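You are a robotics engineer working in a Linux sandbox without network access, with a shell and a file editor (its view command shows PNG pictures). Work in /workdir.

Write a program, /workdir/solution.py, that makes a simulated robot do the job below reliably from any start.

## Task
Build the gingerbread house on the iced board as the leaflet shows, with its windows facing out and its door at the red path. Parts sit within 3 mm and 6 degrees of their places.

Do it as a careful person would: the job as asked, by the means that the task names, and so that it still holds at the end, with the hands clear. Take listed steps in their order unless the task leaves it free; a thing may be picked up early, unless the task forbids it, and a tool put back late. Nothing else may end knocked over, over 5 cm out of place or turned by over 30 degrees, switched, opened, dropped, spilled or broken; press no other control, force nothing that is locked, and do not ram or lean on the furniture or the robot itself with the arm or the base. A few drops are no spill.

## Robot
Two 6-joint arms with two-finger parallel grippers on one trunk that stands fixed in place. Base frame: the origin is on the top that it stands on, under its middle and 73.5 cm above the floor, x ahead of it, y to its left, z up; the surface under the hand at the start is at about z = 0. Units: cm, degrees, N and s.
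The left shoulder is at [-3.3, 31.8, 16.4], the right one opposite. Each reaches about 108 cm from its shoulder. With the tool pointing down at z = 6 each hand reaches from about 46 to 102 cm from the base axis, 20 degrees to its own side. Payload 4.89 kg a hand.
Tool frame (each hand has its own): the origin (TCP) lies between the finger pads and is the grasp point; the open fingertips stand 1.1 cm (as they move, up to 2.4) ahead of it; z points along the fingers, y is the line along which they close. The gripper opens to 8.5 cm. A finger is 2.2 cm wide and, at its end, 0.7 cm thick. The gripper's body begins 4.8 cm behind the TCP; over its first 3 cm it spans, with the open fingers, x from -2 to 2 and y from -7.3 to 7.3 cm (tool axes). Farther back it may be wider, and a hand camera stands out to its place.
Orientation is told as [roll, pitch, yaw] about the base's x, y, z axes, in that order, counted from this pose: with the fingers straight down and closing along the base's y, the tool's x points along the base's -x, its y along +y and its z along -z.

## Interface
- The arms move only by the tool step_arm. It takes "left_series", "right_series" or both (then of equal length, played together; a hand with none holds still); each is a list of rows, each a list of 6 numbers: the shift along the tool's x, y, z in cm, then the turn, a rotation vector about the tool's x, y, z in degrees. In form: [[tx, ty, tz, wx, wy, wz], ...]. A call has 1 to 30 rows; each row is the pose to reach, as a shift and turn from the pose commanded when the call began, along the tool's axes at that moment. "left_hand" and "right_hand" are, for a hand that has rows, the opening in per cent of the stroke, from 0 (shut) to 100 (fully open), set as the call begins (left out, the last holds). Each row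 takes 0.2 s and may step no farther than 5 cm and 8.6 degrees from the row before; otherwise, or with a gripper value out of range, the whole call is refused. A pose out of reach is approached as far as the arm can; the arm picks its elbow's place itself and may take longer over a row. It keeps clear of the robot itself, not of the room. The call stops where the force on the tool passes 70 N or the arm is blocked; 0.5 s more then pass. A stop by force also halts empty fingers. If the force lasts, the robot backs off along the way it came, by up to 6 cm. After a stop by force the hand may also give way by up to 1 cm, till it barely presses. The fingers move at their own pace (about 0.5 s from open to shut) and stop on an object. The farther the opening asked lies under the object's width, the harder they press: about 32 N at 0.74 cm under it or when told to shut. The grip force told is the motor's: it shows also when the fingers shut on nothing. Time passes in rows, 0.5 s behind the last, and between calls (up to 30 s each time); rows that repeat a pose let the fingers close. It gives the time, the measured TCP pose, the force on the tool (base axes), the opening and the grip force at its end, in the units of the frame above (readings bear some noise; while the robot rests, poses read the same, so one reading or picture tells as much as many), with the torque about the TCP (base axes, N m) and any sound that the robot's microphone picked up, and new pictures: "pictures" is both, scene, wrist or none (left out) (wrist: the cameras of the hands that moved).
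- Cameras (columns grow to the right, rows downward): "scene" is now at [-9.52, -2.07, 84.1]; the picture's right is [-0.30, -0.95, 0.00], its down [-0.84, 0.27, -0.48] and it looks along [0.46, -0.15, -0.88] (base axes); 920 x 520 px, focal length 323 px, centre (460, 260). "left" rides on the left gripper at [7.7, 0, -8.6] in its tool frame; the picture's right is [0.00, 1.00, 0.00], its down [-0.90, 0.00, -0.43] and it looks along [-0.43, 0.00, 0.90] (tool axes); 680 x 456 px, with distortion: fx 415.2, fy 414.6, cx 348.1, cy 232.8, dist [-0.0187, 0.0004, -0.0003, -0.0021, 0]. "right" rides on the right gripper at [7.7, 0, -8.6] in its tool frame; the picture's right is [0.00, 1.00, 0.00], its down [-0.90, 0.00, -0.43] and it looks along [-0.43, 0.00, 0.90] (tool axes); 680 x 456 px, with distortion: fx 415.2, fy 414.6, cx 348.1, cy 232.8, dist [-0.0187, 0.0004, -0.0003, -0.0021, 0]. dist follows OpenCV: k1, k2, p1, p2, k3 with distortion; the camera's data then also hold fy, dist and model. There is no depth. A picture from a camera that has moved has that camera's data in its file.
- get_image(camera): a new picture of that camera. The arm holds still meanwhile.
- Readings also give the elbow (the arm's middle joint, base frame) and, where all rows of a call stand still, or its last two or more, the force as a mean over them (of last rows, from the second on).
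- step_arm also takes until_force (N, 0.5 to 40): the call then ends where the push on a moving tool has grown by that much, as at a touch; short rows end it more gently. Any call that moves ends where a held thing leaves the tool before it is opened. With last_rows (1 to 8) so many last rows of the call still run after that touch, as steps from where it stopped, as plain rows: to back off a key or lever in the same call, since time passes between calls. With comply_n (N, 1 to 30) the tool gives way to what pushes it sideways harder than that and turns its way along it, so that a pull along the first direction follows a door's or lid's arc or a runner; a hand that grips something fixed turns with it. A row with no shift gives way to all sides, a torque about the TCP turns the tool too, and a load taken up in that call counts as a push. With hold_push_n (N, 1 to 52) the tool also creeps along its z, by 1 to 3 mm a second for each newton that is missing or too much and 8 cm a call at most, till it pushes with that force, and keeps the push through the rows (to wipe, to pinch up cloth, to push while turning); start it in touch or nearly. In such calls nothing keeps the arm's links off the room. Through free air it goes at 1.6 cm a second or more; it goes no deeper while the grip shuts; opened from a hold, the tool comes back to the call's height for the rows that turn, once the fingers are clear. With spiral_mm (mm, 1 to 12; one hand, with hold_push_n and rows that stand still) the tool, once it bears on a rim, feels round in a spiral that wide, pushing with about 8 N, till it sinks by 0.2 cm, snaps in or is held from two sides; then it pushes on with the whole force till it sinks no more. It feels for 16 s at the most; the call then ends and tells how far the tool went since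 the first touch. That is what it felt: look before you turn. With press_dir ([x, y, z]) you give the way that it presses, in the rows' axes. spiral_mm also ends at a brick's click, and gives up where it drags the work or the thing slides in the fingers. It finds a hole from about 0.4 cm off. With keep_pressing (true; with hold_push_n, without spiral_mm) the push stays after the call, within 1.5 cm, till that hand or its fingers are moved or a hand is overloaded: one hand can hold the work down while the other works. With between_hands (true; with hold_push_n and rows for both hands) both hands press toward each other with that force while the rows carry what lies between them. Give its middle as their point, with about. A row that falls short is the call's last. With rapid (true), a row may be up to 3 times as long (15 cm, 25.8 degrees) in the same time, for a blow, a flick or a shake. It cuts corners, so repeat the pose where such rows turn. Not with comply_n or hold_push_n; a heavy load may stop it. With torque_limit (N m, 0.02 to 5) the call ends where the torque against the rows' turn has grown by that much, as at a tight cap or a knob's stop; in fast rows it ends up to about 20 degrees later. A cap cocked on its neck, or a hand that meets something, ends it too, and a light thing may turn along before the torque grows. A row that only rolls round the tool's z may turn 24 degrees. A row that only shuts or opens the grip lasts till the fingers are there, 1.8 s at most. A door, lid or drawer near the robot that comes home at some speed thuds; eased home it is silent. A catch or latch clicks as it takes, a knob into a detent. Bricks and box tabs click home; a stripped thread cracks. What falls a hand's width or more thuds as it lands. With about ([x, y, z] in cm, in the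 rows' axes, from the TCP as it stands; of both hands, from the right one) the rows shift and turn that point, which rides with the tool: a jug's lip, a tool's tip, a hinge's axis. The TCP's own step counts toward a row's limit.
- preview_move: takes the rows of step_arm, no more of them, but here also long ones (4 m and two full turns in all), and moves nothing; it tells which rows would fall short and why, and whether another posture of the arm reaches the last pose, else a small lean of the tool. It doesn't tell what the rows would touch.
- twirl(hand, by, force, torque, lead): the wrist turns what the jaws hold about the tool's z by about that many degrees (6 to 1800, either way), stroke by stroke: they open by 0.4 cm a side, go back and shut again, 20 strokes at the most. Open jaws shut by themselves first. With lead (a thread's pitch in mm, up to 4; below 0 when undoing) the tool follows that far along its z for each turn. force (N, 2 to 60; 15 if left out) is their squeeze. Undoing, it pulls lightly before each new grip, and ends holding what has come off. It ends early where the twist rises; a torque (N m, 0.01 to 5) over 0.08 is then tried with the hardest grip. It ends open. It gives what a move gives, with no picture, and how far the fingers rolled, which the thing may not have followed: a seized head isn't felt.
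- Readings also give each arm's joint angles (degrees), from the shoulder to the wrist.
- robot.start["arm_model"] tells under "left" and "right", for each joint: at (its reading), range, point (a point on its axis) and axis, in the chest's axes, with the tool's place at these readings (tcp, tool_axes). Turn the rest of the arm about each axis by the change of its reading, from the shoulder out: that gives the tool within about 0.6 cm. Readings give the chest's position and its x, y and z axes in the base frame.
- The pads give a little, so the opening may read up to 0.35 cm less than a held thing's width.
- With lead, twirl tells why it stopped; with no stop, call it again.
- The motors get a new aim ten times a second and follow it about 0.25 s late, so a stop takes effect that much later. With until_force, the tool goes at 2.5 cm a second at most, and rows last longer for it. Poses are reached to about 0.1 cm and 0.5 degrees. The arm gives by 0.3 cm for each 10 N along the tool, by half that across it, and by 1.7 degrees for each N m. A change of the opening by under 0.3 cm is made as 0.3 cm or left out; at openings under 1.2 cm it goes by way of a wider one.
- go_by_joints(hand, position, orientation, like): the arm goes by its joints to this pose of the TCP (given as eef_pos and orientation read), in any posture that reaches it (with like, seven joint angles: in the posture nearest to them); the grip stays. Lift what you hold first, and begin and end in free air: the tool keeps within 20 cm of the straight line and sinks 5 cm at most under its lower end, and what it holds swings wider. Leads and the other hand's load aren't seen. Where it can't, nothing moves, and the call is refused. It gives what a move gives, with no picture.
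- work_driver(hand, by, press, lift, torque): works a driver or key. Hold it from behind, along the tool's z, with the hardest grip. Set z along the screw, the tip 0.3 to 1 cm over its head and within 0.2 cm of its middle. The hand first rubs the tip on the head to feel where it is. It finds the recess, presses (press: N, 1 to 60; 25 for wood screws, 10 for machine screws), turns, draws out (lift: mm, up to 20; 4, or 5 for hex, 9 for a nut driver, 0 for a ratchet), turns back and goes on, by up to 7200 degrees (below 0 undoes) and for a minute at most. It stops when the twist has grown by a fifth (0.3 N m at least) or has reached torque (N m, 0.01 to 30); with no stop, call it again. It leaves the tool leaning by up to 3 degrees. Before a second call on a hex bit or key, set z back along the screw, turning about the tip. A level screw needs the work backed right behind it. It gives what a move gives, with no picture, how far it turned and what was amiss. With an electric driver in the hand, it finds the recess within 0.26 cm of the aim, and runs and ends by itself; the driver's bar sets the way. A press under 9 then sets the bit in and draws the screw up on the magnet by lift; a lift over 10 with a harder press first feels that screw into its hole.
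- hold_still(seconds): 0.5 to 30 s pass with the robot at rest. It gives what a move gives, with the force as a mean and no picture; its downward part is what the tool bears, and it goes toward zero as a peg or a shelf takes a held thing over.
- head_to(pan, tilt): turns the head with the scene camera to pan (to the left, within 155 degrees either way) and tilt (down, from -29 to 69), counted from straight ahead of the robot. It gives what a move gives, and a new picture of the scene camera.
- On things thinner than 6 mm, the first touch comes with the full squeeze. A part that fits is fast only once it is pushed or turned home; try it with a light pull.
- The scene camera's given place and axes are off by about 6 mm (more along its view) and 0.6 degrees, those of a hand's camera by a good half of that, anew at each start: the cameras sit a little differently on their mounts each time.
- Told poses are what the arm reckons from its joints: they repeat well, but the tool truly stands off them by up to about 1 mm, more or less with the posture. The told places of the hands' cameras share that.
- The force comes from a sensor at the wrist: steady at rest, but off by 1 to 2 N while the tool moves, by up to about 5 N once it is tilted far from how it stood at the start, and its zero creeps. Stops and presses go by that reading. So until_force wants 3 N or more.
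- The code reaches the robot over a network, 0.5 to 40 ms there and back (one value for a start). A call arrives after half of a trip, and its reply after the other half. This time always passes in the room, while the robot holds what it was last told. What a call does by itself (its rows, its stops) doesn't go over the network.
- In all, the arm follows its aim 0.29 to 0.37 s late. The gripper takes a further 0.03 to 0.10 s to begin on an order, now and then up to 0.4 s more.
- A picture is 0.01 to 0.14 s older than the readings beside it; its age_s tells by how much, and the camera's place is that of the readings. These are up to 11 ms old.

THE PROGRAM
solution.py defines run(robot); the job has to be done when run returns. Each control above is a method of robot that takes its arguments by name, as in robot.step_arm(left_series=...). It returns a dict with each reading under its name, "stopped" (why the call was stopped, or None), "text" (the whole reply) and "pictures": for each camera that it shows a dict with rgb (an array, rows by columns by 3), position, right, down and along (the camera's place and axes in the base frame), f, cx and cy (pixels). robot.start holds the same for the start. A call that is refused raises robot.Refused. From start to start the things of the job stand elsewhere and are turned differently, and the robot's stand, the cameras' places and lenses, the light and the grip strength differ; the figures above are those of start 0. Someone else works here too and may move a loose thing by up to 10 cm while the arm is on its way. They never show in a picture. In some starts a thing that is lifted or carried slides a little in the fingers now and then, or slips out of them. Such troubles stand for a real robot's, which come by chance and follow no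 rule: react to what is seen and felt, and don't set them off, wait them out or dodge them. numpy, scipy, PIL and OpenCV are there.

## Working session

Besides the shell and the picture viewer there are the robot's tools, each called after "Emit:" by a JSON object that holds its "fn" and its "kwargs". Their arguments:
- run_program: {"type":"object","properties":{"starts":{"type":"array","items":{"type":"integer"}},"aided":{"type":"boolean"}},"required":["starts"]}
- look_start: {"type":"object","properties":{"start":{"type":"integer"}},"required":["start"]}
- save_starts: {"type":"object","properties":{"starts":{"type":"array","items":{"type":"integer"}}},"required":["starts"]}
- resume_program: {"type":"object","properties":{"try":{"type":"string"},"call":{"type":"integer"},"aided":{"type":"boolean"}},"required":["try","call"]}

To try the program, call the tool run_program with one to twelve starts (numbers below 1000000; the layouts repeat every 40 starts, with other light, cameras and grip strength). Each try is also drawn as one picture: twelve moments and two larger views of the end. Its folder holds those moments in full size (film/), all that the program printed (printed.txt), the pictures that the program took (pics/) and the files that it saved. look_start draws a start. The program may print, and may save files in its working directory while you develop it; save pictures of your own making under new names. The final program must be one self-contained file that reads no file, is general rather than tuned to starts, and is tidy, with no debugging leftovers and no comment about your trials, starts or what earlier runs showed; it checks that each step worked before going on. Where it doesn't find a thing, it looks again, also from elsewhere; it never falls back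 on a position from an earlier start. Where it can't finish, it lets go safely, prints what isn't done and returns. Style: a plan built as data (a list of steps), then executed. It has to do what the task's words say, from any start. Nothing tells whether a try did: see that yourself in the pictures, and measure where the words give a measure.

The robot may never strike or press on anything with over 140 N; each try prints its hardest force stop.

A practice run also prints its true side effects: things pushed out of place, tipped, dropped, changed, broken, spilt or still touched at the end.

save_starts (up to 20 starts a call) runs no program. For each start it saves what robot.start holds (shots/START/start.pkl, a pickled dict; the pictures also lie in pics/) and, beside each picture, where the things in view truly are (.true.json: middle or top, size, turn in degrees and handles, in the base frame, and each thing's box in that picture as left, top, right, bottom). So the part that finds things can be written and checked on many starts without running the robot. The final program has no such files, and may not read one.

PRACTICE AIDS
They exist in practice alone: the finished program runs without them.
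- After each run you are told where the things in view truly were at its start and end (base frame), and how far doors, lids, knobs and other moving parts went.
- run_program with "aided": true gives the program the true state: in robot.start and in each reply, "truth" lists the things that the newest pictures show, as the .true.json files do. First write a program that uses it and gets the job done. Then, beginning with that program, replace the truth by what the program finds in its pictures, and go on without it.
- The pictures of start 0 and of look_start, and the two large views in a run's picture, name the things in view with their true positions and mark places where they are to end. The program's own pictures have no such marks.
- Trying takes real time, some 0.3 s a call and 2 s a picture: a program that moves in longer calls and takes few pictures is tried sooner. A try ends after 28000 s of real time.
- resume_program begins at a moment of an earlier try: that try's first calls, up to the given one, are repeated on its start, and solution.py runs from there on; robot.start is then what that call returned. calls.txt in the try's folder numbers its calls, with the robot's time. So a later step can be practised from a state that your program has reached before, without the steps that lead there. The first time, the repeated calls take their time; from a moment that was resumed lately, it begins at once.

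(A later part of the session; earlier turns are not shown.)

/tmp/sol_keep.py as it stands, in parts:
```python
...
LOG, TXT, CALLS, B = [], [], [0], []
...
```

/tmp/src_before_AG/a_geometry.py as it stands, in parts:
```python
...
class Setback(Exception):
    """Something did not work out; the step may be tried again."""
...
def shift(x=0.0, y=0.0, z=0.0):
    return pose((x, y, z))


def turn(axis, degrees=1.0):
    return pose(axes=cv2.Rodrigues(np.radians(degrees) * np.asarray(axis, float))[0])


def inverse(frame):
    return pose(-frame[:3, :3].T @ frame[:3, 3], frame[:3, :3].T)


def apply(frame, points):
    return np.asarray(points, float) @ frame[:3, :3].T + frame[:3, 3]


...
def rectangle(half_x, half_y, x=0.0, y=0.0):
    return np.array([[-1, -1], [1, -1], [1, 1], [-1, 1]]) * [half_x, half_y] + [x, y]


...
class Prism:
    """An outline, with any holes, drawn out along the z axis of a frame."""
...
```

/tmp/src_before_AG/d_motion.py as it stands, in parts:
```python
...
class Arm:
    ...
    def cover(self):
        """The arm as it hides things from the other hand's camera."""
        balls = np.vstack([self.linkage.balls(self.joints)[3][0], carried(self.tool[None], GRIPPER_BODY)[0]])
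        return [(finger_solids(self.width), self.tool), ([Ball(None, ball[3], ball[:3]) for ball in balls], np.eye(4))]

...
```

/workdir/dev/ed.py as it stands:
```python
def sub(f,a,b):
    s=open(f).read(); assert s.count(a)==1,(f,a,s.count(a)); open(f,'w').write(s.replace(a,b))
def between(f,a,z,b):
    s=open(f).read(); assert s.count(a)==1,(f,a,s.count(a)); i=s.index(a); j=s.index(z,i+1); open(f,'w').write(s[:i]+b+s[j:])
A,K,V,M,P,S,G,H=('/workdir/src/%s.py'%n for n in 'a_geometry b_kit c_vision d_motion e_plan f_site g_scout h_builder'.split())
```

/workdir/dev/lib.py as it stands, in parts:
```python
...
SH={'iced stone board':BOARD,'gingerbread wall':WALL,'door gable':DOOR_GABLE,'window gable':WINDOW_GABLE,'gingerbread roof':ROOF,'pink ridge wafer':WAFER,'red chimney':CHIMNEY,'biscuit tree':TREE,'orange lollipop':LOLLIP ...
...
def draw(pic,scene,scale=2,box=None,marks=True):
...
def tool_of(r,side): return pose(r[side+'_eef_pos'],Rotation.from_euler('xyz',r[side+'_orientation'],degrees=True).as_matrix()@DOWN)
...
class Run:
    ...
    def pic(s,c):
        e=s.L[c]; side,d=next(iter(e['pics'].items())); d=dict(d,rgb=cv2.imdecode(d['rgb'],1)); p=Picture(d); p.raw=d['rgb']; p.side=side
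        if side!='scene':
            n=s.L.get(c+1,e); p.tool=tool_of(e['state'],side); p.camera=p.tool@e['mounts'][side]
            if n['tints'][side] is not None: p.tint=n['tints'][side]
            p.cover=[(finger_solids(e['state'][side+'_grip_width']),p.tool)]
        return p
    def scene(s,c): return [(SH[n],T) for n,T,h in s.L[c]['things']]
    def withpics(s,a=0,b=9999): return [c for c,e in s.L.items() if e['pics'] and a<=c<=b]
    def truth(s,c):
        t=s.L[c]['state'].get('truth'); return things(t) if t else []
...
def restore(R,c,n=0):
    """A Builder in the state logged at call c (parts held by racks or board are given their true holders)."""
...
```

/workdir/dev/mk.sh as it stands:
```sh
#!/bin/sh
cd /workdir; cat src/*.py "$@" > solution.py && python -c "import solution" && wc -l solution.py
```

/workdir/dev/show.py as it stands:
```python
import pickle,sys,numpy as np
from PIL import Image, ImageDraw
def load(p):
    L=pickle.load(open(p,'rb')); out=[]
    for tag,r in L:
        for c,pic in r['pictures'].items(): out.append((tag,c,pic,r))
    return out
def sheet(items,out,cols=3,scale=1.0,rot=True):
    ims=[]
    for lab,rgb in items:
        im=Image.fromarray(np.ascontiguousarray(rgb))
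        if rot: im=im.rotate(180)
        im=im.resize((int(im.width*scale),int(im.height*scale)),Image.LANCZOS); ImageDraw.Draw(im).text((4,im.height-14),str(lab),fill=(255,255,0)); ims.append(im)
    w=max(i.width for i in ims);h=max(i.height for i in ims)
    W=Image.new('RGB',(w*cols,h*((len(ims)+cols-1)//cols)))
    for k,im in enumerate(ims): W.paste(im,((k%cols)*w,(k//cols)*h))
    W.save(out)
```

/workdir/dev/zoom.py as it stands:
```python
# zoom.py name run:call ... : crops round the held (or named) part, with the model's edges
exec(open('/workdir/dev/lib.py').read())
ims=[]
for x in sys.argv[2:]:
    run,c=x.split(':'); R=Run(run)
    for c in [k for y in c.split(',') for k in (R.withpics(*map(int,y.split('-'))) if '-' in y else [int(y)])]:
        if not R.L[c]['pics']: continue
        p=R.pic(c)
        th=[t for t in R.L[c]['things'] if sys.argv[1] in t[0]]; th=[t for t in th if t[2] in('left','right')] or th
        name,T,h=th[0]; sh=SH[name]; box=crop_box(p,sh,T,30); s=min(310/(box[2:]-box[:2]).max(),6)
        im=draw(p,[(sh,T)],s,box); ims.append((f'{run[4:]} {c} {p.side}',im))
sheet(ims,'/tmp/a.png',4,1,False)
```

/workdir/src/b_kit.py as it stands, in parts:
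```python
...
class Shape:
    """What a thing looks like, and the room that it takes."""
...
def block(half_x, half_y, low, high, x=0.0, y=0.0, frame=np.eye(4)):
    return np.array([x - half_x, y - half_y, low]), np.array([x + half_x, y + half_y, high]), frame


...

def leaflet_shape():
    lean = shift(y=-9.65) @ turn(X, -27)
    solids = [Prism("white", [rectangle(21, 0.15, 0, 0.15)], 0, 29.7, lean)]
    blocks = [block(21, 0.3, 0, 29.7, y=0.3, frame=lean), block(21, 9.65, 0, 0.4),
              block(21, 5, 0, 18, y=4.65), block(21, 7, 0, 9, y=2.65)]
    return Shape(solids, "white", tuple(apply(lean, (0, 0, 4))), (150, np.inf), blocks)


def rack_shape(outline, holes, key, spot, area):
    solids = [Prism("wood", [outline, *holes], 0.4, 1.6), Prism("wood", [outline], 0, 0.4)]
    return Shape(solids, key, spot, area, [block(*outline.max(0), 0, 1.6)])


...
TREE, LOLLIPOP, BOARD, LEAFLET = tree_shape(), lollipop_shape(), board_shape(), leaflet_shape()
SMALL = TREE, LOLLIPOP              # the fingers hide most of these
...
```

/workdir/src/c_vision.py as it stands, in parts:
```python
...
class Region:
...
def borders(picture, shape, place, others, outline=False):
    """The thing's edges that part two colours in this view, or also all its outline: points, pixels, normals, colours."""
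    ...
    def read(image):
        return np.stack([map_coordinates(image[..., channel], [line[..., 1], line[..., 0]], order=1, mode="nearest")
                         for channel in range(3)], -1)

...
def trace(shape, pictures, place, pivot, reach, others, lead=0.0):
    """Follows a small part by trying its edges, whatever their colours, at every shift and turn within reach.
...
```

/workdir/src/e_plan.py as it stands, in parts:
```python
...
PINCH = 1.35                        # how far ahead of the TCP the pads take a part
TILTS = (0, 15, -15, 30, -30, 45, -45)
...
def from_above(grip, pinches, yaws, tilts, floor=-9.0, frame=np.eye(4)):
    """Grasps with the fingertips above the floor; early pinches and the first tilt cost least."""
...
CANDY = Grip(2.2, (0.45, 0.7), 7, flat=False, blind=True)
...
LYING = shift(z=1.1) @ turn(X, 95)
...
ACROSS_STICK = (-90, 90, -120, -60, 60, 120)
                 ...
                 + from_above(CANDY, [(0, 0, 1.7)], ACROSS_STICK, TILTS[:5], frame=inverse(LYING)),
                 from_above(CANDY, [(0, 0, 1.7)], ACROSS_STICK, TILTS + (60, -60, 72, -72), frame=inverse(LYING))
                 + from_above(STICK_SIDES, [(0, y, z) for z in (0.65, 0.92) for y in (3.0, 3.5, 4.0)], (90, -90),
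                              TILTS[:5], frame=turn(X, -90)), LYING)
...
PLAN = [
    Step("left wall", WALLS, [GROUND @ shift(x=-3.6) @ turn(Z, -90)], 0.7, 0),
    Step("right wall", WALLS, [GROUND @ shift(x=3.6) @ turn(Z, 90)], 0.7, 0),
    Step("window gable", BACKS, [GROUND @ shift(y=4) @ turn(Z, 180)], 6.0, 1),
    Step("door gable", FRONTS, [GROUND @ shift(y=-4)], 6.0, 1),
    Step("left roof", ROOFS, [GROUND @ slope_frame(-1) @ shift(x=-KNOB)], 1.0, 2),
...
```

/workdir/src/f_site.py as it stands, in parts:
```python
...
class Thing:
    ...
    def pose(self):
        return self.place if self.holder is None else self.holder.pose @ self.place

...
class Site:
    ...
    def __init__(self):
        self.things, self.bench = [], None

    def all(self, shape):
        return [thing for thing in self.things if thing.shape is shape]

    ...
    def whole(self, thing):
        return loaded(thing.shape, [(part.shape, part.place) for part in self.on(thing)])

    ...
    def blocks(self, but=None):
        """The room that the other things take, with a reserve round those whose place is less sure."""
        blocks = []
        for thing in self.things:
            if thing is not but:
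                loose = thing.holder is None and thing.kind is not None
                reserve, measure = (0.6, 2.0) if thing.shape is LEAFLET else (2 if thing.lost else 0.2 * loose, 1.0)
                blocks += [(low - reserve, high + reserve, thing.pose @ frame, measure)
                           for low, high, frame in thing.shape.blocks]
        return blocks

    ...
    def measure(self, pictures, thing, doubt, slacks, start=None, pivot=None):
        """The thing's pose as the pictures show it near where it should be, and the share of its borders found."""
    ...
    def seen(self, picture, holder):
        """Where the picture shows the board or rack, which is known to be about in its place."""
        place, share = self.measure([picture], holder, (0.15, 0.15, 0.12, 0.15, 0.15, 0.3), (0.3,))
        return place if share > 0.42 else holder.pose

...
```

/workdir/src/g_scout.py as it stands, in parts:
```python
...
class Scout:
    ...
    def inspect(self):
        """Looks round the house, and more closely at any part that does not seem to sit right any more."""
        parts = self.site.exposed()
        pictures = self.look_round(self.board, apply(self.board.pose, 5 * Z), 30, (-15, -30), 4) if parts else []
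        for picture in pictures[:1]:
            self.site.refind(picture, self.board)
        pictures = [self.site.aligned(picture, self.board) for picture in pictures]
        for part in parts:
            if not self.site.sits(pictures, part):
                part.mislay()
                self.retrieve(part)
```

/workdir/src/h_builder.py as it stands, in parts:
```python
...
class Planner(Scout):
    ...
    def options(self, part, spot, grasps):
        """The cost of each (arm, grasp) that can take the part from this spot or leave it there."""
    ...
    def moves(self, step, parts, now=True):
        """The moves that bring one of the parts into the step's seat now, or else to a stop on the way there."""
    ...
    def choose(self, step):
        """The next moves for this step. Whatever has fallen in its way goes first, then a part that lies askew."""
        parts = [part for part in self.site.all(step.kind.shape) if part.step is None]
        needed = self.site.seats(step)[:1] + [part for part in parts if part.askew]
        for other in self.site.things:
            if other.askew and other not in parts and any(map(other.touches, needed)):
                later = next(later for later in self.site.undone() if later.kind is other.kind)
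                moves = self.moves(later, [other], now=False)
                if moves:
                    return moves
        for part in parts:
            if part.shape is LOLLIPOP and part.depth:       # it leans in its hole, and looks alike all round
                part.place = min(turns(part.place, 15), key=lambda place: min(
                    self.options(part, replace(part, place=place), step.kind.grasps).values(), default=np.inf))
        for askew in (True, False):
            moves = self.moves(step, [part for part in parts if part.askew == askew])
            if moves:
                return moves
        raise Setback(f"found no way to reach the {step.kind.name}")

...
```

View /tmp/a.png

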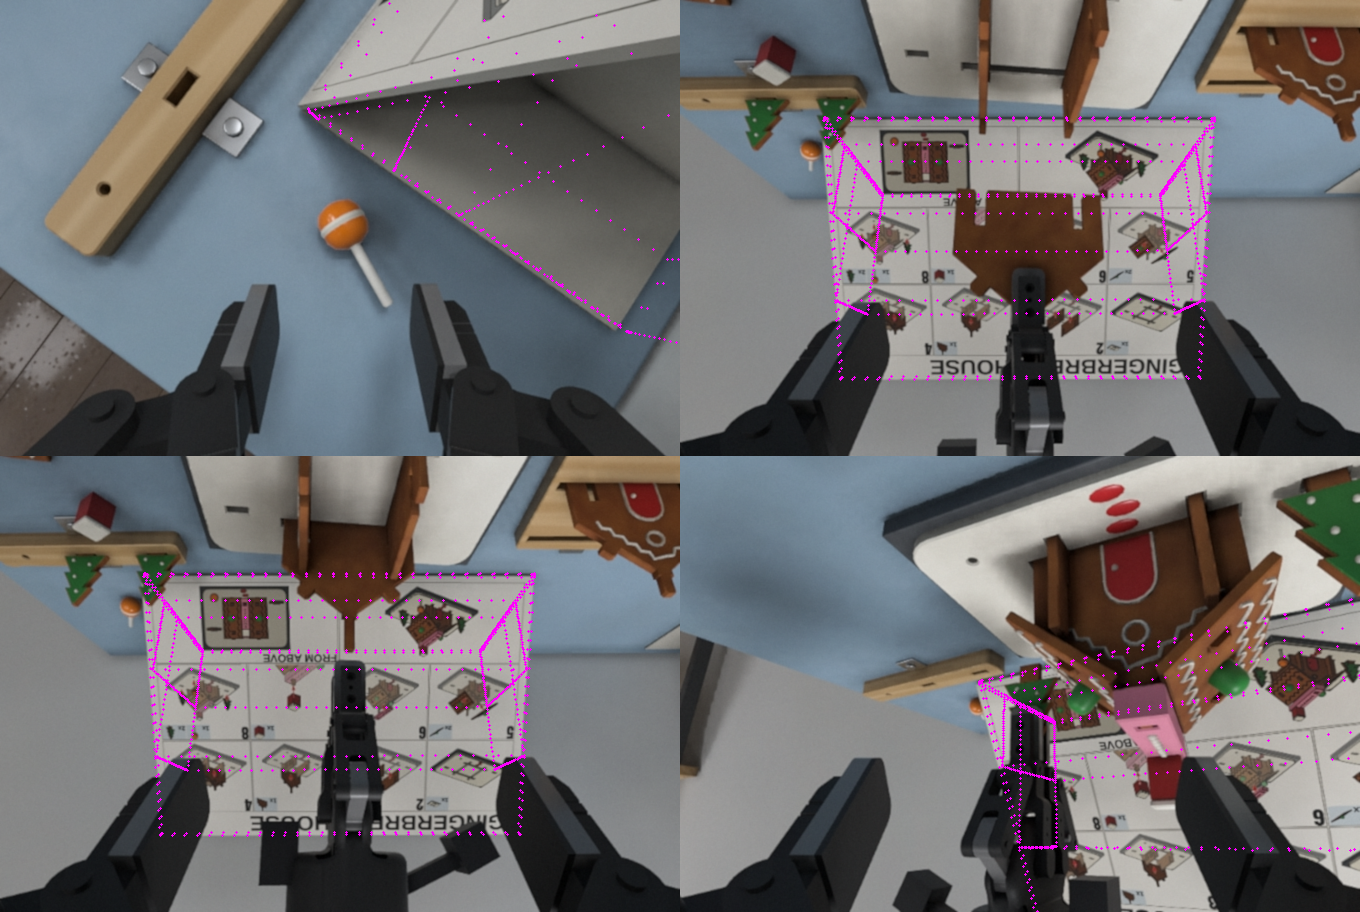

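```bash
cd /workdir; sed -n 560,578p runs/047_start45/trace.txt | cut -c1-170; for d in runs/03[7-9]_* runs/047_*; do awk -v d=$d '/sight  lollipop/{s=1;next} s==1&&/measure \(\) lollipop/{m=$(NF-2)" "$(NF-1)" "$NF;s=2;next} s==2&&/trace/{print substr(d,6), m, "|", $(NF-2),$(NF-1),$NF; s=0}' $d/trace.txt | head -2; done | cut -c1-100
```

```text
  [246 709s] choose lollipop -> (Move(6.08 right lollipop <53.58,-36.38,1.09 h-114.8 t85.6> grasp2.2<0.34,1.71,-0.74 h127.5 t59.5> to lollipop<34.34,-30.04,1.10 h45.0 t85
  [246 709s] take right lollipop grasp2.2<0.34,1.71,-0.74 h127.5 t59.5>
    [248 720s]   . right w 4.21 f 0.1 F [-0.3, -1.2, -0.4] z 14.97  
    [250 729s] sight  lollipop
      [250 729s] measure () lollipop -> (<53.59,-36.42,1.11 h-116.0 t85.3> 0.94) 
      [250 729s] trace  -> (<53.58,-36.41,1.09 h-116.0 t85.6> 1.00) cpu1.1
    [250 729s] sight  -> True cpu1.1
    [251 733s]   . right w 4.21 f 0.0 F [0.0, -1.5, 0.3] z 6.0  
    [251 733s] sight  lollipop
      [251 733s] measure () lollipop -> (<53.59,-36.41,1.12 h-115.8 t84.3> 0.91) 
      [251 733s] trace  -> (<53.59,-36.40,1.15 h-116.0 t84.5> 1.00) cpu1.5
    [251 733s] sight  -> True cpu1.5
    [252 738s]   . right w 4.21 f 0.0 F [-0.7, -1.8, 1.0] z 2.95  
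    [252 738s] sight  lollipop
      [252 738s] measure () lollipop -> (<53.57,-36.45,1.09 h-115.9 t85.0> 0.71) 
      [252 738s] trace  -> (<53.57,-36.45,1.05 h-117.5 t76.9> 0.93) cpu1.7
    [252 738s] sight  -> True cpu1.7
  [252 738s] take  -> False cpu5.0
[252 738s] do lollipop
037_start43 h155.1 t87.7> 0.84) | t87.5> 0.86) cpu1.6
037_start43 h155.4 t85.5> 0.66) | t85.7> 0.77) cpu1.6
037_start47 h-164.5 t86.1> 0.97) | t86.6> 1.00) cpu1.1
037_start47 h-164.4 t86.1> 0.90) | t86.4> 0.99) cpu1.3
037_start49 h21.1 t85.2> 0.80) | t85.4> 0.86) cpu1.4
037_start49 h20.8 t85.3> 0.61) | t85.7> 0.85) cpu1.5
037_start55 h-75.2 t86.2> 0.91) | t86.4> 0.96) cpu1.2
037_start55 h-75.2 t85.7> 0.90) | t85.9> 0.94) cpu1.6
037_start58 h170.3 t84.7> 0.73) | t84.2> 0.84) cpu1.4
037_start58 h170.3 t84.9> 0.60) | t84.6> 0.75) cpu1.7
037_start71 h-16.2 t84.3> 0.89) | t84.3> 0.99) cpu1.4
037_start71 h-16.2 t84.9> 0.92) | t85.1> 1.00) cpu1.7
037_start72 h-176.2 t84.4> 0.86) | t84.4> 0.99) cpu1.6
037_start72 h-175.9 t84.4> 0.76) | t84.7> 0.96) cpu2.0
038_start12 h128.9 t86.5> 0.79) | t90.0> 0.82) cpu1.3
038_start12 h127.8 t89.1> 0.65) | t89.7> 0.69) cpu1.3
038_start24 h29.0 t84.2> 0.92) | t84.5> 1.00) cpu1.2
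038_start24 h29.2 t84.5> 0.79) | t84.5> 0.98) cpu1.6
038_start28 h-101.1 t86.2> 0.47) | t78.1> 0.79) cpu1.1
038_start28 h-106.3 t88.3> 0.64) | t77.8> 0.88) cpu1.3
038_start30 h119.0 t87.3> 0.92) | t87.3> 0.92) cpu1.2
038_start30 h119.4 t84.3> 0.65) | t85.0> 0.79) cpu1.7
038_start34 h-23.5 t84.1> 0.77) | t84.5> 0.90) cpu1.2
038_start34 h-22.9 t83.5> 0.78) | t84.1> 0.91) cpu1.4
038_start39 h11.8 t85.0> 0.07) | t85.2> 0.95) cpu1.0
038_start39 h113.8 t84.4> 0.90) | t84.4> 1.00) cpu1.1
039_start12 h128.9 t86.1> 0.79) | t89.7> 0.82) cpu1.4
039_start12 h127.7 t89.1> 0.66) | t89.9> 0.69) cpu1.3
039_start18 h170.6 t86.0> 0.70) | t86.5> 0.89) cpu1.1
039_start18 h170.7 t88.0> 0.82) | t88.5> 0.86) cpu1.4
039_start29 h33.9 t84.7> 0.75) | t84.7> 0.94) cpu1.0
039_start29 h33.8 t86.8> 0.73) | t87.3> 0.89) cpu1.3
039_start33 h-139.5 t85.1> 0.93) | t85.1> 0.99) cpu1.3
039_start33 h-139.3 t85.1> 0.82) | t85.1> 0.92) cpu1.3
039_start35 h101.1 t84.5> 0.85) | t84.8> 0.97) cpu1.2
039_start35 h100.9 t84.6> 0.90) | t84.6> 0.95) cpu1.6
039_start36 h112.4 t84.8> 0.87) | t84.6> 0.90) cpu1.4
039_start36 h112.7 t84.8> 0.73) | t84.8> 0.77) cpu1.5
047_start29 h34.2 t84.7> 0.79) | t85.0> 0.94) cpu1.2
047_start29 h34.2 t86.1> 0.69) | t86.6> 0.88) cpu1.5
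047_start32 h-176.4 t84.1> 0.88) | t84.3> 0.96) cpu1.4
047_start32 h-176.3 t84.1> 0.76) | t84.3> 0.94) cpu1.6
047_start33 h-139.3 t84.9> 0.88) | t84.6> 0.99) cpu1.3
047_start33 h-139.7 t84.4> 0.82) | t84.4> 0.93) cpu1.3
047_start35 h100.9 t84.5> 0.90) | t84.5> 0.96) cpu1.2
047_start35 h101.2 t84.5> 0.89) | t84.5> 0.96) cpu1.5
047_start37 h54.4 t84.4> 0.83) | t84.8> 0.82) cpu1.1
047_start37 h54.0 t84.4> 0.68) | t84.9> 0.81) cpu1.3
047_start38 h19.7 t84.2> 0.87) | t84.4> 0.90) cpu1.1
047_start38 h19.8 t84.2> 0.86) | t84.4> 0.93) cpu1.4
047_start45 h-116.0 t85.3> 0.94) | t85.6> 1.00) cpu1.1
047_start45 h-115.8 t84.3> 0.91) | t84.5> 1.00) cpu1.5
047_start52 h127.9 t89.1> 0.86) | t89.3> 0.88) cpu1.4
047_start52 h127.9 t89.1> 0.75) | t89.8> 0.79) cpu1.6
```

```bash
cd /workdir; cat > /tmp/e3.py <<'EOF'
exec(open('/workdir/dev/ed.py').read())
between(K,"def leaflet_shape():","def rack_shape(",'''def leaflet_shape():
    """A tent of card, open at its ends."""
    lean, back = shift(y=-9.65) @ turn(X, -27), shift(y=9.65) @ turn(X, 12.4)
    solids = [Prism("white", [rectangle(21, 0.15, 0, 0.15)], 0, 29.7, lean)]
    blocks = [block(21, 0.3, 0, 29.7, y=0.3, frame=lean), block(21, 0.5, 0, 27, frame=back), block(21, 9.65, 0, 0.4),
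              block(17, 4, 0, 18, y=3.65), block(17, 7, 0, 9, y=2.65)]
    return Shape(solids, "white", tuple(apply(lean, (0, 0, 4))), (150, np.inf), blocks)


''')
sub(S,"""        self.things, self.bench = [], None
""","""        self.things, self.bench = [], None
        self.caution = 1.0                  # scales the reserves round things
""")
sub(S,"""                reserve, measure = (0.6, 2.0) if thing.shape is LEAFLET else (2 if thing.lost else 0.2 * loose, 1.0)
""","""                reserve, measure = (0.6, 2.0) if thing.shape is LEAFLET else (2 if thing.lost else 0.2 * loose, 1.0)
                reserve *= self.caution
""")
sub(H,"""        raise Setback(f"found no way to reach""","""        for part in parts:
            part.lost = part.holder is None         # it may not lie as it seemed to
        self.site.caution *= 0.6
        raise Setback(f"found no way to reach""")
sub(P,"""                 from_above(CANDY, [(0, 0, 1.7)], ACROSS_STICK, TILTS + (60, -60, 72, -72), frame=inverse(LYING))
""","""                 [grasp for roll in (0, 10, -10) for grasp in
                  from_above(CANDY, [(0, 0, 1.7)], ACROSS_STICK, TILTS + (60, -60, 72, -72), frame=turn(Z, roll) @ inverse(LYING))]
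""")
EOF
python /tmp/e3.py; dev/mk.sh dev/tail.py; python - <<'EOF'
exec(open('/workdir/dev/lib.py').read())
R=Run('047_start45')
for c in (246,max(R.L)-6):
    b=restore(R,c); S=b.site
    part=S.all(LOLLIPOP)[0]; st=PLAN[-1]
    for S.caution in (1,.6,.36):
        o=b.options(part,part,st.kind.grasps+st.kind.rescues); print(c,S.caution,len(o),sorted(np.round(list(o.values()),1).tolist())[:5])
    S.caution=1; t=time.process_time(); m=b.moves(st,[part]); print(m and (m[0].cost,m[0].goal.holder is b.board),time.process_time()-t)
EOF
grep -n -B22 -A3 "SETBACK" runs/047_start29/trace.txt | grep -v "  \. \|measure" | cut -c1-150 | head -60
```

```text
2454 solution.py
246 1 16 [1.8, 1.8, 2.2, 2.2, 2.6]
246 0.6 20 [1.4, 1.4, 1.8, 1.8, 2.2]
246 0.36 28 [1.4, 1.4, 1.5, 1.5, 1.9]
(np.float64(4.6633134923285064), False) 6.273184753000001
327 1 12 [1.3, 1.3, 3.6, 3.6, 4.7]
327 0.6 14 [0.8, 0.8, 3.5, 3.5, 3.5]
327 0.36 16 [0.6, 0.6, 2.8, 2.8, 2.8]
(np.float64(3.4983121882664086), False) 5.3446687310000005
307-    [138 401s] sight  -> True 
313-    [144 409s]   TRUE held off (tool) [-0.02 -0.02 -0.02] yaw 57.0 tilt 2 vs <13.09,-56.16,3.09 h56.7 t0.5>
314-  [144 409s] take  -> True 
315-  [144 409s] deliver right roof roof<39.97,-39.33,8.14 h-90.1 t39.9>
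316-    [144 409s] set_in right roof roof<39.97,-39.33,8.14 h-90.1 t39.9>
317-      [144 409s] hover right roof roof<39.97,-39.33,8.14 h-90.1 t39.9>
318-        [145 416s]   TRUE held off (tool) [-0.03 -0.1   0.03] yaw -78.0 tilt 34 vs <38.05,-43.13,32.44 h-78.2 t31.6>
319-        [146 419s]   TRUE held off (tool) [ 0.01 -0.06  0.02] yaw -90.0 tilt 42 vs <40.09,-42.05,11.22 h-90.3 t39.7>
321-      [146 419s] post_watcher right roof <39.95,-39.43,8.11 h-90.1 t40.0>
322-      [147 424s] post_watcher  -> left 
324-      [148 426s]   TRUE held off (tool) [ 0.01 -0.06  0.02] yaw -90.0 tilt 42 vs <40.09,-42.05,11.22 h-90.3 t39.7>
325-      [148 426s] gauge right roof ( ) 0.20 99
326-        [148 426s] fit_held  -> (<39.77,-42.08,11.31 h-90.0 t42.0> 0.94) 
327-      [148 426s] gauge  -> True 
328-      [149 429s]   TRUE held off (tool) [-0.03 -0.    0.15] yaw -90.0 tilt 40 vs <39.91,-41.98,11.16 h-89.8 t39.9>
329:    [149 429s] SETBACK in set_in the roof has turned too far in the fingers
330-[149 429s] do right roof
331-  [149 429s] clear_hands 
332-    [149 429s] deliver right roof roof<12.84,-13.28,0.00 h-90.0 t0.0>
--
785-      [362 958s]   TRUE held off (tool) [-0.15 -0.03 -0.25] yaw -90.0 tilt 0 vs <43.09,-45.24,4.95 h-89.8 t0.4>
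786-      [362 958s] gauge right tree ( ) 0.00 1.20
787-        [362 958s] trace  -> (<43.09,-45.22,4.93 h-89.8 t0.4> 0.62) 
788-      [362 958s] gauge  -> True 
789-      [363 960s]   TRUE held off (tool) [-0.13 -0.05 -0.28] yaw -90.0 tilt 0 vs <43.37,-44.92,4.92 h-89.8 t0.3>
791-        [364 965s]   TRUE held off (tool) [-0.08 -0.05 -0.3 ] yaw -89.0 tilt 0 vs <43.39,-44.78,1.80 h-89.4 t0.6>
792-        [365 966s]   TRUE held off (tool) [-0.09 -0.02 -0.3 ] yaw -89.0 tilt 0 vs <43.42,-44.79,1.90 h-89.4 t0.6>
793-      [365 966s] lower right tree <43.40,-44.84,1.23 h-89.7 t0.5> [-0.01 -0.    1.  ] .. -> 0.67 
794-      [366 969s]   TRUE held off (tool) [-0.16 -0.07 -0.26] yaw -90.0 tilt 0 vs <43.36,-44.85,4.94 h-89.9 t0.6>
797-      [368 972s]   TRUE held off (tool) [-0.16  0.02 -0.27] yaw -90.0 tilt 0 vs <43.35,-44.85,4.93 h-89.9 t0.6>
798-      [368 972s] gauge right tree ( ) 0.00 1.20
799-        [368 972s] trace  -> (<43.35,-44.88,4.94 h-89.9 t0.8> 0.63) 
800-      [368 972s] gauge  -> True 
801-      [369 973s]   TRUE held off (tool) [-0.14 -0.02 -0.27] yaw -89.0 tilt 1 vs <42.90,-44.93,4.92 h-89.4 t0.5>
803-        [370 978s]   TRUE held off (tool) [-0.16 -0.04 -0.29] yaw -90.0 tilt 1 vs <42.88,-44.85,1.80 h-89.9 t0.5>
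804-        [371 979s]   TRUE held off (tool) [-0.14 -0.04 -0.29] yaw -90.0 tilt 1 vs <42.88,-44.83,1.90 h-89.9 t0.5>
805-      [371 979s] lower right tree <42.90,-44.85,1.23 h-89.7 t0.5> [-0.01 -0.    1.  ] .. -> 0.68 
806-      [372 982s]   TRUE held off (tool) [-0.11 -0.07 -0.35] yaw -89.0 tilt 1 vs <42.85,-44.80,4.94 h-89.4 t0.5>
807:    [372 982s] SETBACK in set_in the tree does not go in
808-[372 982s] do right tree
809-  [372 982s] clear_hands 
810-    [372 982s] deliver right tree tree<48.46,-60.51,0.42 h-89.9 t0.1>
```

```bash
cd /workdir; awk '/do right tree/{n++} n>=1' runs/047_start29/trace.txt | grep "lower\|plumb\|show\|post_watcher  \|choose\|trace\|NOTED\|SETBACK" | cut -c1-170 | sed 's/\[-\?0\.[0-9 ]* *-\?0\.[0-9 ]* *1\. *\] \.\.//' | head -50; awk '/do right tree/{n++} n==1' runs/047_start29/trace.txt | grep -B3 "lower" | grep TRUE | head -12 | cut -c1-150
```

```text
  [262 740s] choose right tree -> (Move(0.56 right tree <48.48,-60.50,0.42 h-89.8 t0.1> grasp0.6<0.00,0.00,5.95 h-0.0 t0.0> to tree<43.13,-44.90,1.23 h-89.8 t0.1>)) 
      [274 772s] post_watcher  -> left 
        [275 774s] trace  -> (<43.17,-45.02,4.64 h-89.6 t0.7> 0.61) 
      [278 781s] lower right tree <43.09,-44.88,1.23 h-89.9 t0.2>  -> 0.67 
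        [281 787s] trace  -> (<43.09,-44.91,4.93 h-89.7 t0.1> 0.64) 
      [284 794s] lower right tree <43.10,-44.87,1.22 h-89.8 t0.3>  -> 0.69 
        [287 799s] trace  -> (<43.10,-44.87,4.91 h-89.7 t0.8> 0.64) 
      [290 807s] lower right tree <43.10,-44.74,1.21 h-89.8 t0.4>  -> 0.69 
        [293 812s] trace  -> (<43.09,-44.75,4.88 h-89.7 t0.3> 0.62) 
      [296 820s] lower right tree <43.12,-44.98,1.22 h-89.8 t0.5>  -> 0.67 
        [299 825s] trace  -> (<43.09,-45.00,4.88 h-90.0 t0.7> 0.61) 
      [302 832s] lower right tree <43.23,-44.86,1.21 h-89.8 t0.5>  -> 0.67 
        [305 838s] trace  -> (<43.28,-44.85,4.95 h-90.0 t0.7> 0.63) 
      [308 845s] lower right tree <42.99,-44.86,1.21 h-89.8 t0.5>  -> 0.69 
        [311 850s] trace  -> (<42.90,-44.93,4.88 h-89.9 t0.3> 0.69) 
      [314 858s] lower right tree <43.12,-44.61,1.21 h-89.8 t0.5>  -> 0.66 
        [317 863s] trace  -> (<43.08,-44.64,4.92 h-89.4 t0.5> 0.63) 
      [320 871s] lower right tree <43.14,-45.10,1.21 h-89.8 t0.5>  -> 0.60 
        [323 876s] trace  -> (<43.15,-45.12,4.91 h-89.9 t0.5> 0.65) 
      [326 884s] lower right tree <43.26,-44.73,1.21 h-89.8 t0.5>  -> 0.71 
        [329 889s] trace  -> (<43.27,-44.78,4.92 h-89.8 t0.4> 0.65) 
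      [332 896s] lower right tree <43.01,-44.73,1.21 h-89.8 t0.5>  -> 0.70 
        [335 902s] trace  -> (<42.97,-44.73,4.92 h-89.8 t0.7> 0.65) 
      [338 910s] lower right tree <43.26,-44.99,1.21 h-89.8 t0.5>  -> 0.63 
        [341 915s] trace  -> (<43.24,-45.10,4.87 h-89.8 t0.6> 0.69) 
      [344 923s] lower right tree <43.00,-45.00,1.21 h-89.8 t0.5>  -> 0.61 
        [347 928s] trace  -> (<42.95,-45.02,4.89 h-89.8 t0.3> 0.67) 
      [350 932s] lower right tree <43.13,-44.46,1.21 h-89.8 t0.5>  -> 3.66 
      [351 932s] plumb right tree tree<43.13,-44.86,1.21 h-89.8 t0.5> [1.   0.01 0.  ]
        [353 940s] lower right tree <42.43,-44.86,1.91 h-89.8 t0.5>  -> 0.06 
        [356 945s] trace  -> (<42.41,-44.76,4.90 h-89.8 t0.8> 0.58) 
      [359 953s] lower right tree <43.14,-45.24,1.22 h-89.7 t0.5>  -> 0.64 
        [362 958s] trace  -> (<43.09,-45.22,4.93 h-89.8 t0.4> 0.62) 
      [365 966s] lower right tree <43.40,-44.84,1.23 h-89.7 t0.5>  -> 0.67 
        [368 972s] trace  -> (<43.35,-44.88,4.94 h-89.9 t0.8> 0.63) 
      [371 979s] lower right tree <42.90,-44.85,1.23 h-89.7 t0.5>  -> 0.68 
    [372 982s] SETBACK in set_in the tree does not go in
        [375 996s] post_watcher  -> left 
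          [376 997s] trace  -> (<48.43,-60.49,4.96 h-89.8 t0.8> 0.71) 
        [380 1008s] lower right tree <48.46,-60.54,0.40 h-90.0 t0.0>  -> 0.18 
      [384 1013s] NOTED tree <48.46,-60.54,0.40 h-90.0 t0.0> askew False depth 1.2 (array([ 0.04,  0.14, -0.  ]), -90.0, 0)
  [392 1044s] choose right tree -> (Move(0.70 right tree <48.46,-60.54,0.40 h-90.0 t0.0> grasp0.6<0.00,0.00,5.15 h-0.0 t0.0> to tree<43.06,-45.04,1.47 h-89.8 t0.3>)) 
      [402 1070s] post_watcher  -> left 
        [403 1071s] trace  -> (<43.03,-45.13,5.66 h-89.7 t1.0> 0.64) 
      [406 1079s] lower right tree <43.07,-44.86,1.24 h-89.8 t0.2>  -> 0.67 
        [409 1084s] trace  -> (<43.07,-44.86,4.95 h-89.7 t0.3> 0.60) 
      [412 1092s] lower right tree <43.09,-44.86,1.25 h-89.8 t0.3>  -> 0.67 
        [415 1097s] trace  -> (<43.04,-44.81,5.00 h-89.7 t0.3> 0.65) 
      [418 1105s] lower right tree <43.09,-44.73,1.25 h-89.8 t0.3>  -> 0.73 
        [421 1110s] trace  -> (<43.04,-44.81,4.94 h-89.8 t0.5> 0.62) 
        [277 780s]   TRUE held off (tool) [-0.11  0.01 -0.26] yaw -90.0 tilt 1 vs <43.12,-44.90,1.83 h-89.7 t0.1>
        [278 781s]   TRUE held off (tool) [-0.11 -0.02 -0.29] yaw -90.0 tilt 1 vs <43.09,-44.90,1.90 h-89.7 t0.1>
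        [283 793s]   TRUE held off (tool) [-0.07 -0.06 -0.28] yaw -90.0 tilt 1 vs <43.05,-44.87,1.82 h-89.7 t0.1>
        [284 794s]   TRUE held off (tool) [-0.09 -0.08 -0.28] yaw -90.0 tilt 1 vs <43.03,-44.89,1.91 h-89.7 t0.1>
        [289 806s]   TRUE held off (tool) [-0.06 -0.06 -0.29] yaw -90.0 tilt 1 vs <43.18,-44.75,1.81 h-89.7 t0.6>
        [290 807s]   TRUE held off (tool) [-0.08 -0.07 -0.29] yaw -90.0 tilt 1 vs <43.17,-44.77,1.91 h-89.7 t0.6>
        [295 818s]   TRUE held off (tool) [-0.12 -0.05 -0.28] yaw -90.0 tilt 1 vs <43.06,-45.01,1.72 h-89.5 t0.3>
        [296 820s]   TRUE held off (tool) [-0.14 -0.   -0.31] yaw -90.0 tilt 1 vs <43.11,-44.92,1.89 h-89.5 t0.4>
        [301 831s]   TRUE held off (tool) [-0.15 -0.02 -0.31] yaw -90.0 tilt 1 vs <43.21,-44.83,1.78 h-90.0 t0.7>
        [302 832s]   TRUE held off (tool) [-0.12 -0.02 -0.32] yaw -90.0 tilt 1 vs <43.21,-44.80,1.88 h-90.0 t0.7>
        [307 844s]   TRUE held off (tool) [-0.14 -0.03 -0.27] yaw -90.0 tilt 0 vs <42.89,-44.94,1.83 h-89.9 t0.3>
        [308 845s]   TRUE held off (tool) [-0.12 -0.01 -0.3 ] yaw -90.0 tilt 0 vs <42.91,-44.92,1.90 h-89.9 t0.3>
```

```bash
cd /workdir; cat > dev/att.py <<'EOF'
import sys,re,glob,collections
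A=collections.defaultdict(list)
for d in sorted(sum((glob.glob(f'/workdir/runs/{a}_*') for a in sys.argv[1:]),[])):
    step=None; n=collections.Counter()
    try: L=open(d+'/trace.txt').read().split('\n')
    except FileNotFoundError: continue
    for l in L:
        m=re.match(r'\[\d+ \d+s\] do (.*)',l)
        if m: step=m.group(1)
        if '] lower ' in l: n[step]+=1
    for s,k in n.items(): A[s].append((k,d.split('start')[1]))
for s,v in A.items(): print(f'{s:13}',' '.join(f'{k}' if k<4 else f'{k}({d})' for k,d in v))
EOF
python dev/att.py 037 038 039 047; python dev/zoom.py tree 047_start29:275,281,323,344 2>&1 | tail -3
```

```text
left wall     1 18(47) 1 1 1 1 2 1 1 1 1 1 1 1 1 2 1 1 1 1 1 1 53(37) 1 1 1 1 1 1 2 1 1
right wall    2 2 1 4(55) 1 1 1 1 1 1 1 2 1 2 2 1 2 1 2 1 1 1 1 1 1 1 3 2 1 1 1
window gable  1 1 1 2 2 1 1 1 1 2 1 1 1 2 1 1 1 1 1 1 1 1 3 1 1 1 1 1 1 2 1 1
door gable    1 1 2 1 1 1 1 1 1 1 1 1 1 1 1 1 1 1 1 1 1 1 1 1 1 2 1 1 1 1
left roof     1 1 1 1 1 1 1 1 1 1 8(28) 1 1 1 1 1 1 1 1 1 1 1 1 1 1 1 1 1 1
right roof    1 1 1 1 1 1 1 1 1 1 1 2 1 1 4(39) 1 4(18) 2 1 1 1 2 1 1 1 1 1 1 1
ridge wafer   1 1 1 1 1 2 1 1 2 1 1 2 1 1 1 2 2 2 1 1 1 2 1 1 1 1 1 1 1
chimney       1 1 1 1 1 1 1 1 1 1 1 1 1 1 1 1 1 1 1 1 1 1 1 3 1 1 1 2
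left tree     1 1 4(49) 1 1 2 1 1 1 1 1 1 1 1 1 1 1 1 1 1 2 1 2 1 1 1 2 1
right tree    2 2 1 6(55) 4(58) 2 2 2 1 4(24) 2 2 4(34) 4(39) 4(12) 1 15(29) 1 1 1 22(29) 4(32) 1 1 1 4(38) 1 1
lollipop      2 3 2 2 2 1 2 19(12) 1 1 2 6(34) 4(39) 1 5(18) 9(29) 15(33) 1 2 13(29) 5(32) 3 1 3 4(38) 5(52)
```

```bash
cd /workdir; cat dev/zoom.py; python - <<'EOF'
exec(open('/workdir/dev/lib.py').read())
R=Run('047_start29'); print([(c,R.L[c]['side']) for c in R.withpics(270,290)])
p=R.pic(274); print(p.camera[:3,3],p.camera[:3,2]); 
im=np.hstack([draw(R.pic(c),R.scene(c+1),1) for c in (274,275)]); Image.fromarray(im).save('/tmp/b.png')
for t in R.truth(274): 
    if 'board' in t['name'] or 'tree' in t['name']: print(t['name'],t['centre'],t['yaw'])
EOF
```

```text
# zoom.py name run:call ... : crops round the held (or named) part, with the model's edges
exec(open('/workdir/dev/lib.py').read())
ims=[]
for x in sys.argv[2:]:
    run,c=x.split(':'); R=Run(run)
    for c in [k for y in c.split(',') for k in (R.withpics(*map(int,y.split('-'))) if '-' in y else [int(y)])]:
        if not R.L[c]['pics']: continue
        p=R.pic(c)
        th=[t for t in R.L[c]['things'] if sys.argv[1] in t[0]]; th=[t for t in th if t[2] in('left','right')] or th
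        name,T,h=th[0]; sh=SH[name]; box=crop_box(p,sh,T,30); s=min(310/(box[2:]-box[:2]).max(),6)
        im=draw(p,[(sh,T)],s,box); ims.append((f'{run[4:]} {c} {p.side}',im))
sheet(ims,'/tmp/a.png',4,1,False)
[(273, 'right'), (274, 'left'), (275, 'right'), (280, 'left'), (281, 'right'), (286, 'left'), (287, 'right')]
[ 55.537 -23.54   23.732] [-0.414 -0.711 -0.568]
iced stone board [40.0, -36.0, 1.1] -90.0
biscuit tree [43.2, -44.9, 8.2] -90.0
biscuit tree [35.6, -26.9, 4.7] -90.0
```

View /tmp/b.png

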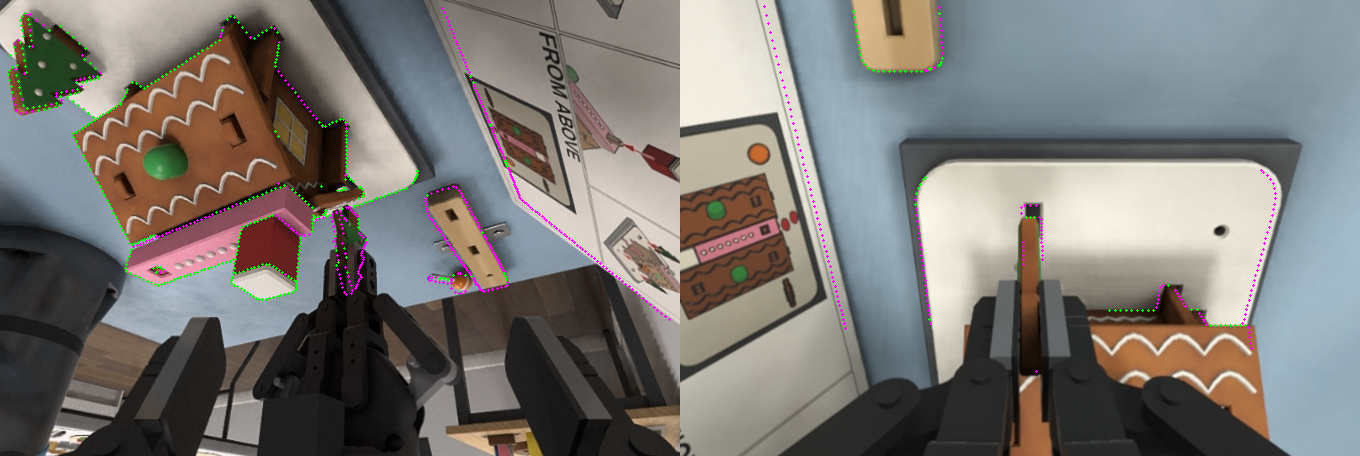

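```bash
cd /workdir; cat > dev/seat.py <<'EOF'
exec(open('/workdir/dev/lib.py').read())
out=[]
for d in sorted(sum((glob.glob(f'/workdir/runs/{a}_*') for a in sys.argv[1:]),[])):
    R=Run(os.path.basename(d)); cs=sorted(R.L); own=wat=None
    for c in cs:
        e=R.L[c]; st=e['stack']; held=[t for t in e['things'] if t[2] in('left','right')]
        if 'set_in' not in st: own=wat=None; continue
        if 'hover' in st and e['pics'] and held and SH[held[0][0]] in SMALL: own=c; wat=None; side=held[0][2]; sh=SH[held[0][0]]
        if 'post_watcher' in st and 'show' not in st and e['pics'] and own: wat=c
        if 'let_go' in st and own:
            tool=tool_of(R.L[c-1]['state'],side); b=restore(R,own+1); S=b.site; B=b.board
            seats=[B.pose@s.seats[0] for s in PLAN if s.kind.shape is sh]; pin=apply(tool,PINCH*Z)
            k=int(np.argmin([np.linalg.norm(s[:2,3]-pin[:2]) for s in seats])); name=[s for s in PLAN if s.kind.shape is sh][k]
            if np.linalg.norm(seats[k][:2,3]-pin[:2])<2 and wat:
                po,pw=R.pic(own),R.pic(wat); arm=b.arms[side=='right']; pw.cover=pw.cover+arm.cover()
                prior=[t[1] for t in R.L[own]['things'] if 'board' in t[0]][0]; a=B.pose; sh_o=S.measure([po],B,(0.4,0.4,0.06,.2,.2,3),(0.25,),prior)[1]
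                w=S.seen(pw,B); j=S.measure([po,pw],B,(0.15,0.15,0.06,0.1,0.1,0.3),(0.3,))[0]
                o2=S.measure([po],B,(0.15,0.15,0.03,0.05,0.05,0.1),(0.3,),j)[0]
                lift=lambda P:(P@name.seats[0]@shift(z=0 if sh is LOLLIPOP else 4.6))[:3,3]
                err=[(lift(P)-pin)@tool[:3,1] for P in (prior,a,w,j,o2)]; out.append([sh is LOLLIPOP,*err])
                print(os.path.basename(d)[4:],name.name,side[0],np.round(err,2),round(sh_o,2),len(borders(po,S.whole(B),a,S.scene(B))[0]),flush=True)
            own=None
out=np.array(out)
for l in (0,1): print(l,'rms prior own watcher joint own2',np.sqrt((out[out[:,0]==l,1:]**2).mean(0)))
EOF
(python dev/seat.py 037 038 > /tmp/s1.txt 2>&1 &); python dev/seat.py 039 047 > /tmp/s2.txt 2>&1; sleep 15; cat /tmp/s1.txt /tmp/s2.txt | grep -v "left tree" | sed 's/start//; s/right tree/RT/; s/lollipop/L/'
```

```text
43 RT r [-0.05 -0.06 -0.05 -0.06 -0.06] 0.83 113
43 L r [-0.08 -0.05 -0.1  -0.09 -0.06] 0.76 255
47 L r [0.08 0.09 0.11 0.11 0.1 ] 0.76 395
55 RT r [-0.02  0.03  0.12  0.    0.01] 0.85 156
55 L r [-0.    0.02  0.07  0.03  0.01] 0.69 341
58 RT r [0.08 0.07 0.01 0.09 0.07] 0.89 95
58 L r [0.05 0.04 0.06 0.06 0.06] 0.75 276
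72 RT r [0.05 0.09 0.16 0.11 0.1 ] 0.86 119
72 L r [-0.01 -0.06 -0.01 -0.05 -0.07] 0.73 230
12 RT r [0.1  0.12 0.12 0.1  0.11] 0.86 107
12 L r [0.13 0.05 0.07 0.05 0.05] 0.75 347
24 RT r [ 0.04 -0.01 -0.02 -0.   -0.  ] 0.94 106
24 L r [ 0.02  0.02 -0.01 -0.    0.01] 0.75 430
28 RT r [0.   0.02 0.15 0.04 0.03] 0.9 105
28 L r [-0.02  0.01 -0.07 -0.    0.01] 0.59 177
30 RT r [0.06 0.07 0.08 0.07 0.07] 0.93 115
30 L r [-0.08 -0.09 -0.08 -0.09 -0.09] 0.76 343
34 RT r [0.03 0.02 0.14 0.03 0.03] 0.93 101
34 L r [0.03 0.03 0.01 0.03 0.04] 0.57 201
39 RT r [-0.12 -0.04 -0.05 -0.04 -0.04] 0.87 106
39 L r [ 0.04 -0.01  0.02  0.02  0.02] 0.75 320
0 rms prior own watcher joint own2 [0.065 0.049 0.087 0.052 0.05 ]
1 rms prior own watcher joint own2 [0.061 0.05  0.065 0.059 0.056]
12 RT r [0.01 0.05 0.06 0.04 0.03] 0.98 115
12 L r [-0.09  0.01  0.04  0.    0.  ] 0.51 326
18 RT r [ 0.04 -0.02 -0.05 -0.02 -0.02] 0.88 110
18 L r [ 0.02  0.01 -0.01 -0.02 -0.01] 0.75 238
29 RT r [-0.15 -0.03 -0.08 -0.06 -0.02] 0.93 109
29 L r [0.16 0.12 0.01 0.01 0.02] 0.72 324
33 RT r [-0.03  0.05  0.09  0.06  0.04] 0.92 107
33 L r [-0.    0.02  0.01 -0.    0.01] 0.76 327
33 L r [-0.    0.04  0.02  0.01  0.03] 0.75 351
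35 RT r [0.11 0.05 0.02 0.04 0.04] 0.9 105
35 L r [ 0.02 -0.03 -0.01 -0.03 -0.03] 0.83 251
36 RT r [-0.08 -0.01 -0.02 -0.02 -0.02] 0.86 108
36 L r [0.15 0.03 0.09 0.1  0.08] 0.78 286
36 L r [-0.    0.02 -0.03 -0.01  0.02] 0.81 261
29 RT r [-0.03  0.07 -0.04  0.02  0.03] 0.9 104
29 L r [ 0.03  0.01 -0.11 -0.11 -0.04] 0.81 331
32 RT r [ 0.02  0.01  0.06 -0.01 -0.01] 0.95 104
32 L r [-0.02  0.02  0.05  0.02  0.01] 0.8 257
32 L r [0.11 0.09 0.05 0.04 0.06] 0.81 243
32 L r [0.07 0.07 0.04 0.05 0.06] 0.79 255
33 RT r [-0.01 -0.    0.01  0.   -0.01] 0.91 112
33 L r [0.   0.15 0.03 0.13 0.07] 0.8 228
33 L r [0.05 0.02 0.01 0.07 0.02] 0.75 317
35 RT r [0.02 0.05 0.02 0.04 0.04] 0.92 107
35 L r [ 0.03 -0.03 -0.05  0.   -0.01] 0.8 260
37 RT r [-0.02  0.02  0.    0.02  0.02] 0.89 124
37 L r [-0.06 -0.08  0.04  0.03 -0.04] 0.63 189
38 RT r [-0.15 -0.16 -0.04 -0.16 -0.16] 0.94 103
38 L r [ 0.16  0.02 -0.05 -0.01  0.01] 0.82 272
45 RT r [-0.14 -0.04  0.02  0.01 -0.04] 0.96 112
52 RT r [-0.02  0.11  0.02  0.06  0.09] 0.98 107
52 L r [-0.01 -0.01  0.08  0.01 -0.01] 0.58 290
0 rms prior own watcher joint own2 [0.074 0.064 0.038 0.06  0.061]
1 rms prior own watcher joint own2 [0.078 0.059 0.05  0.053 0.038]
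```

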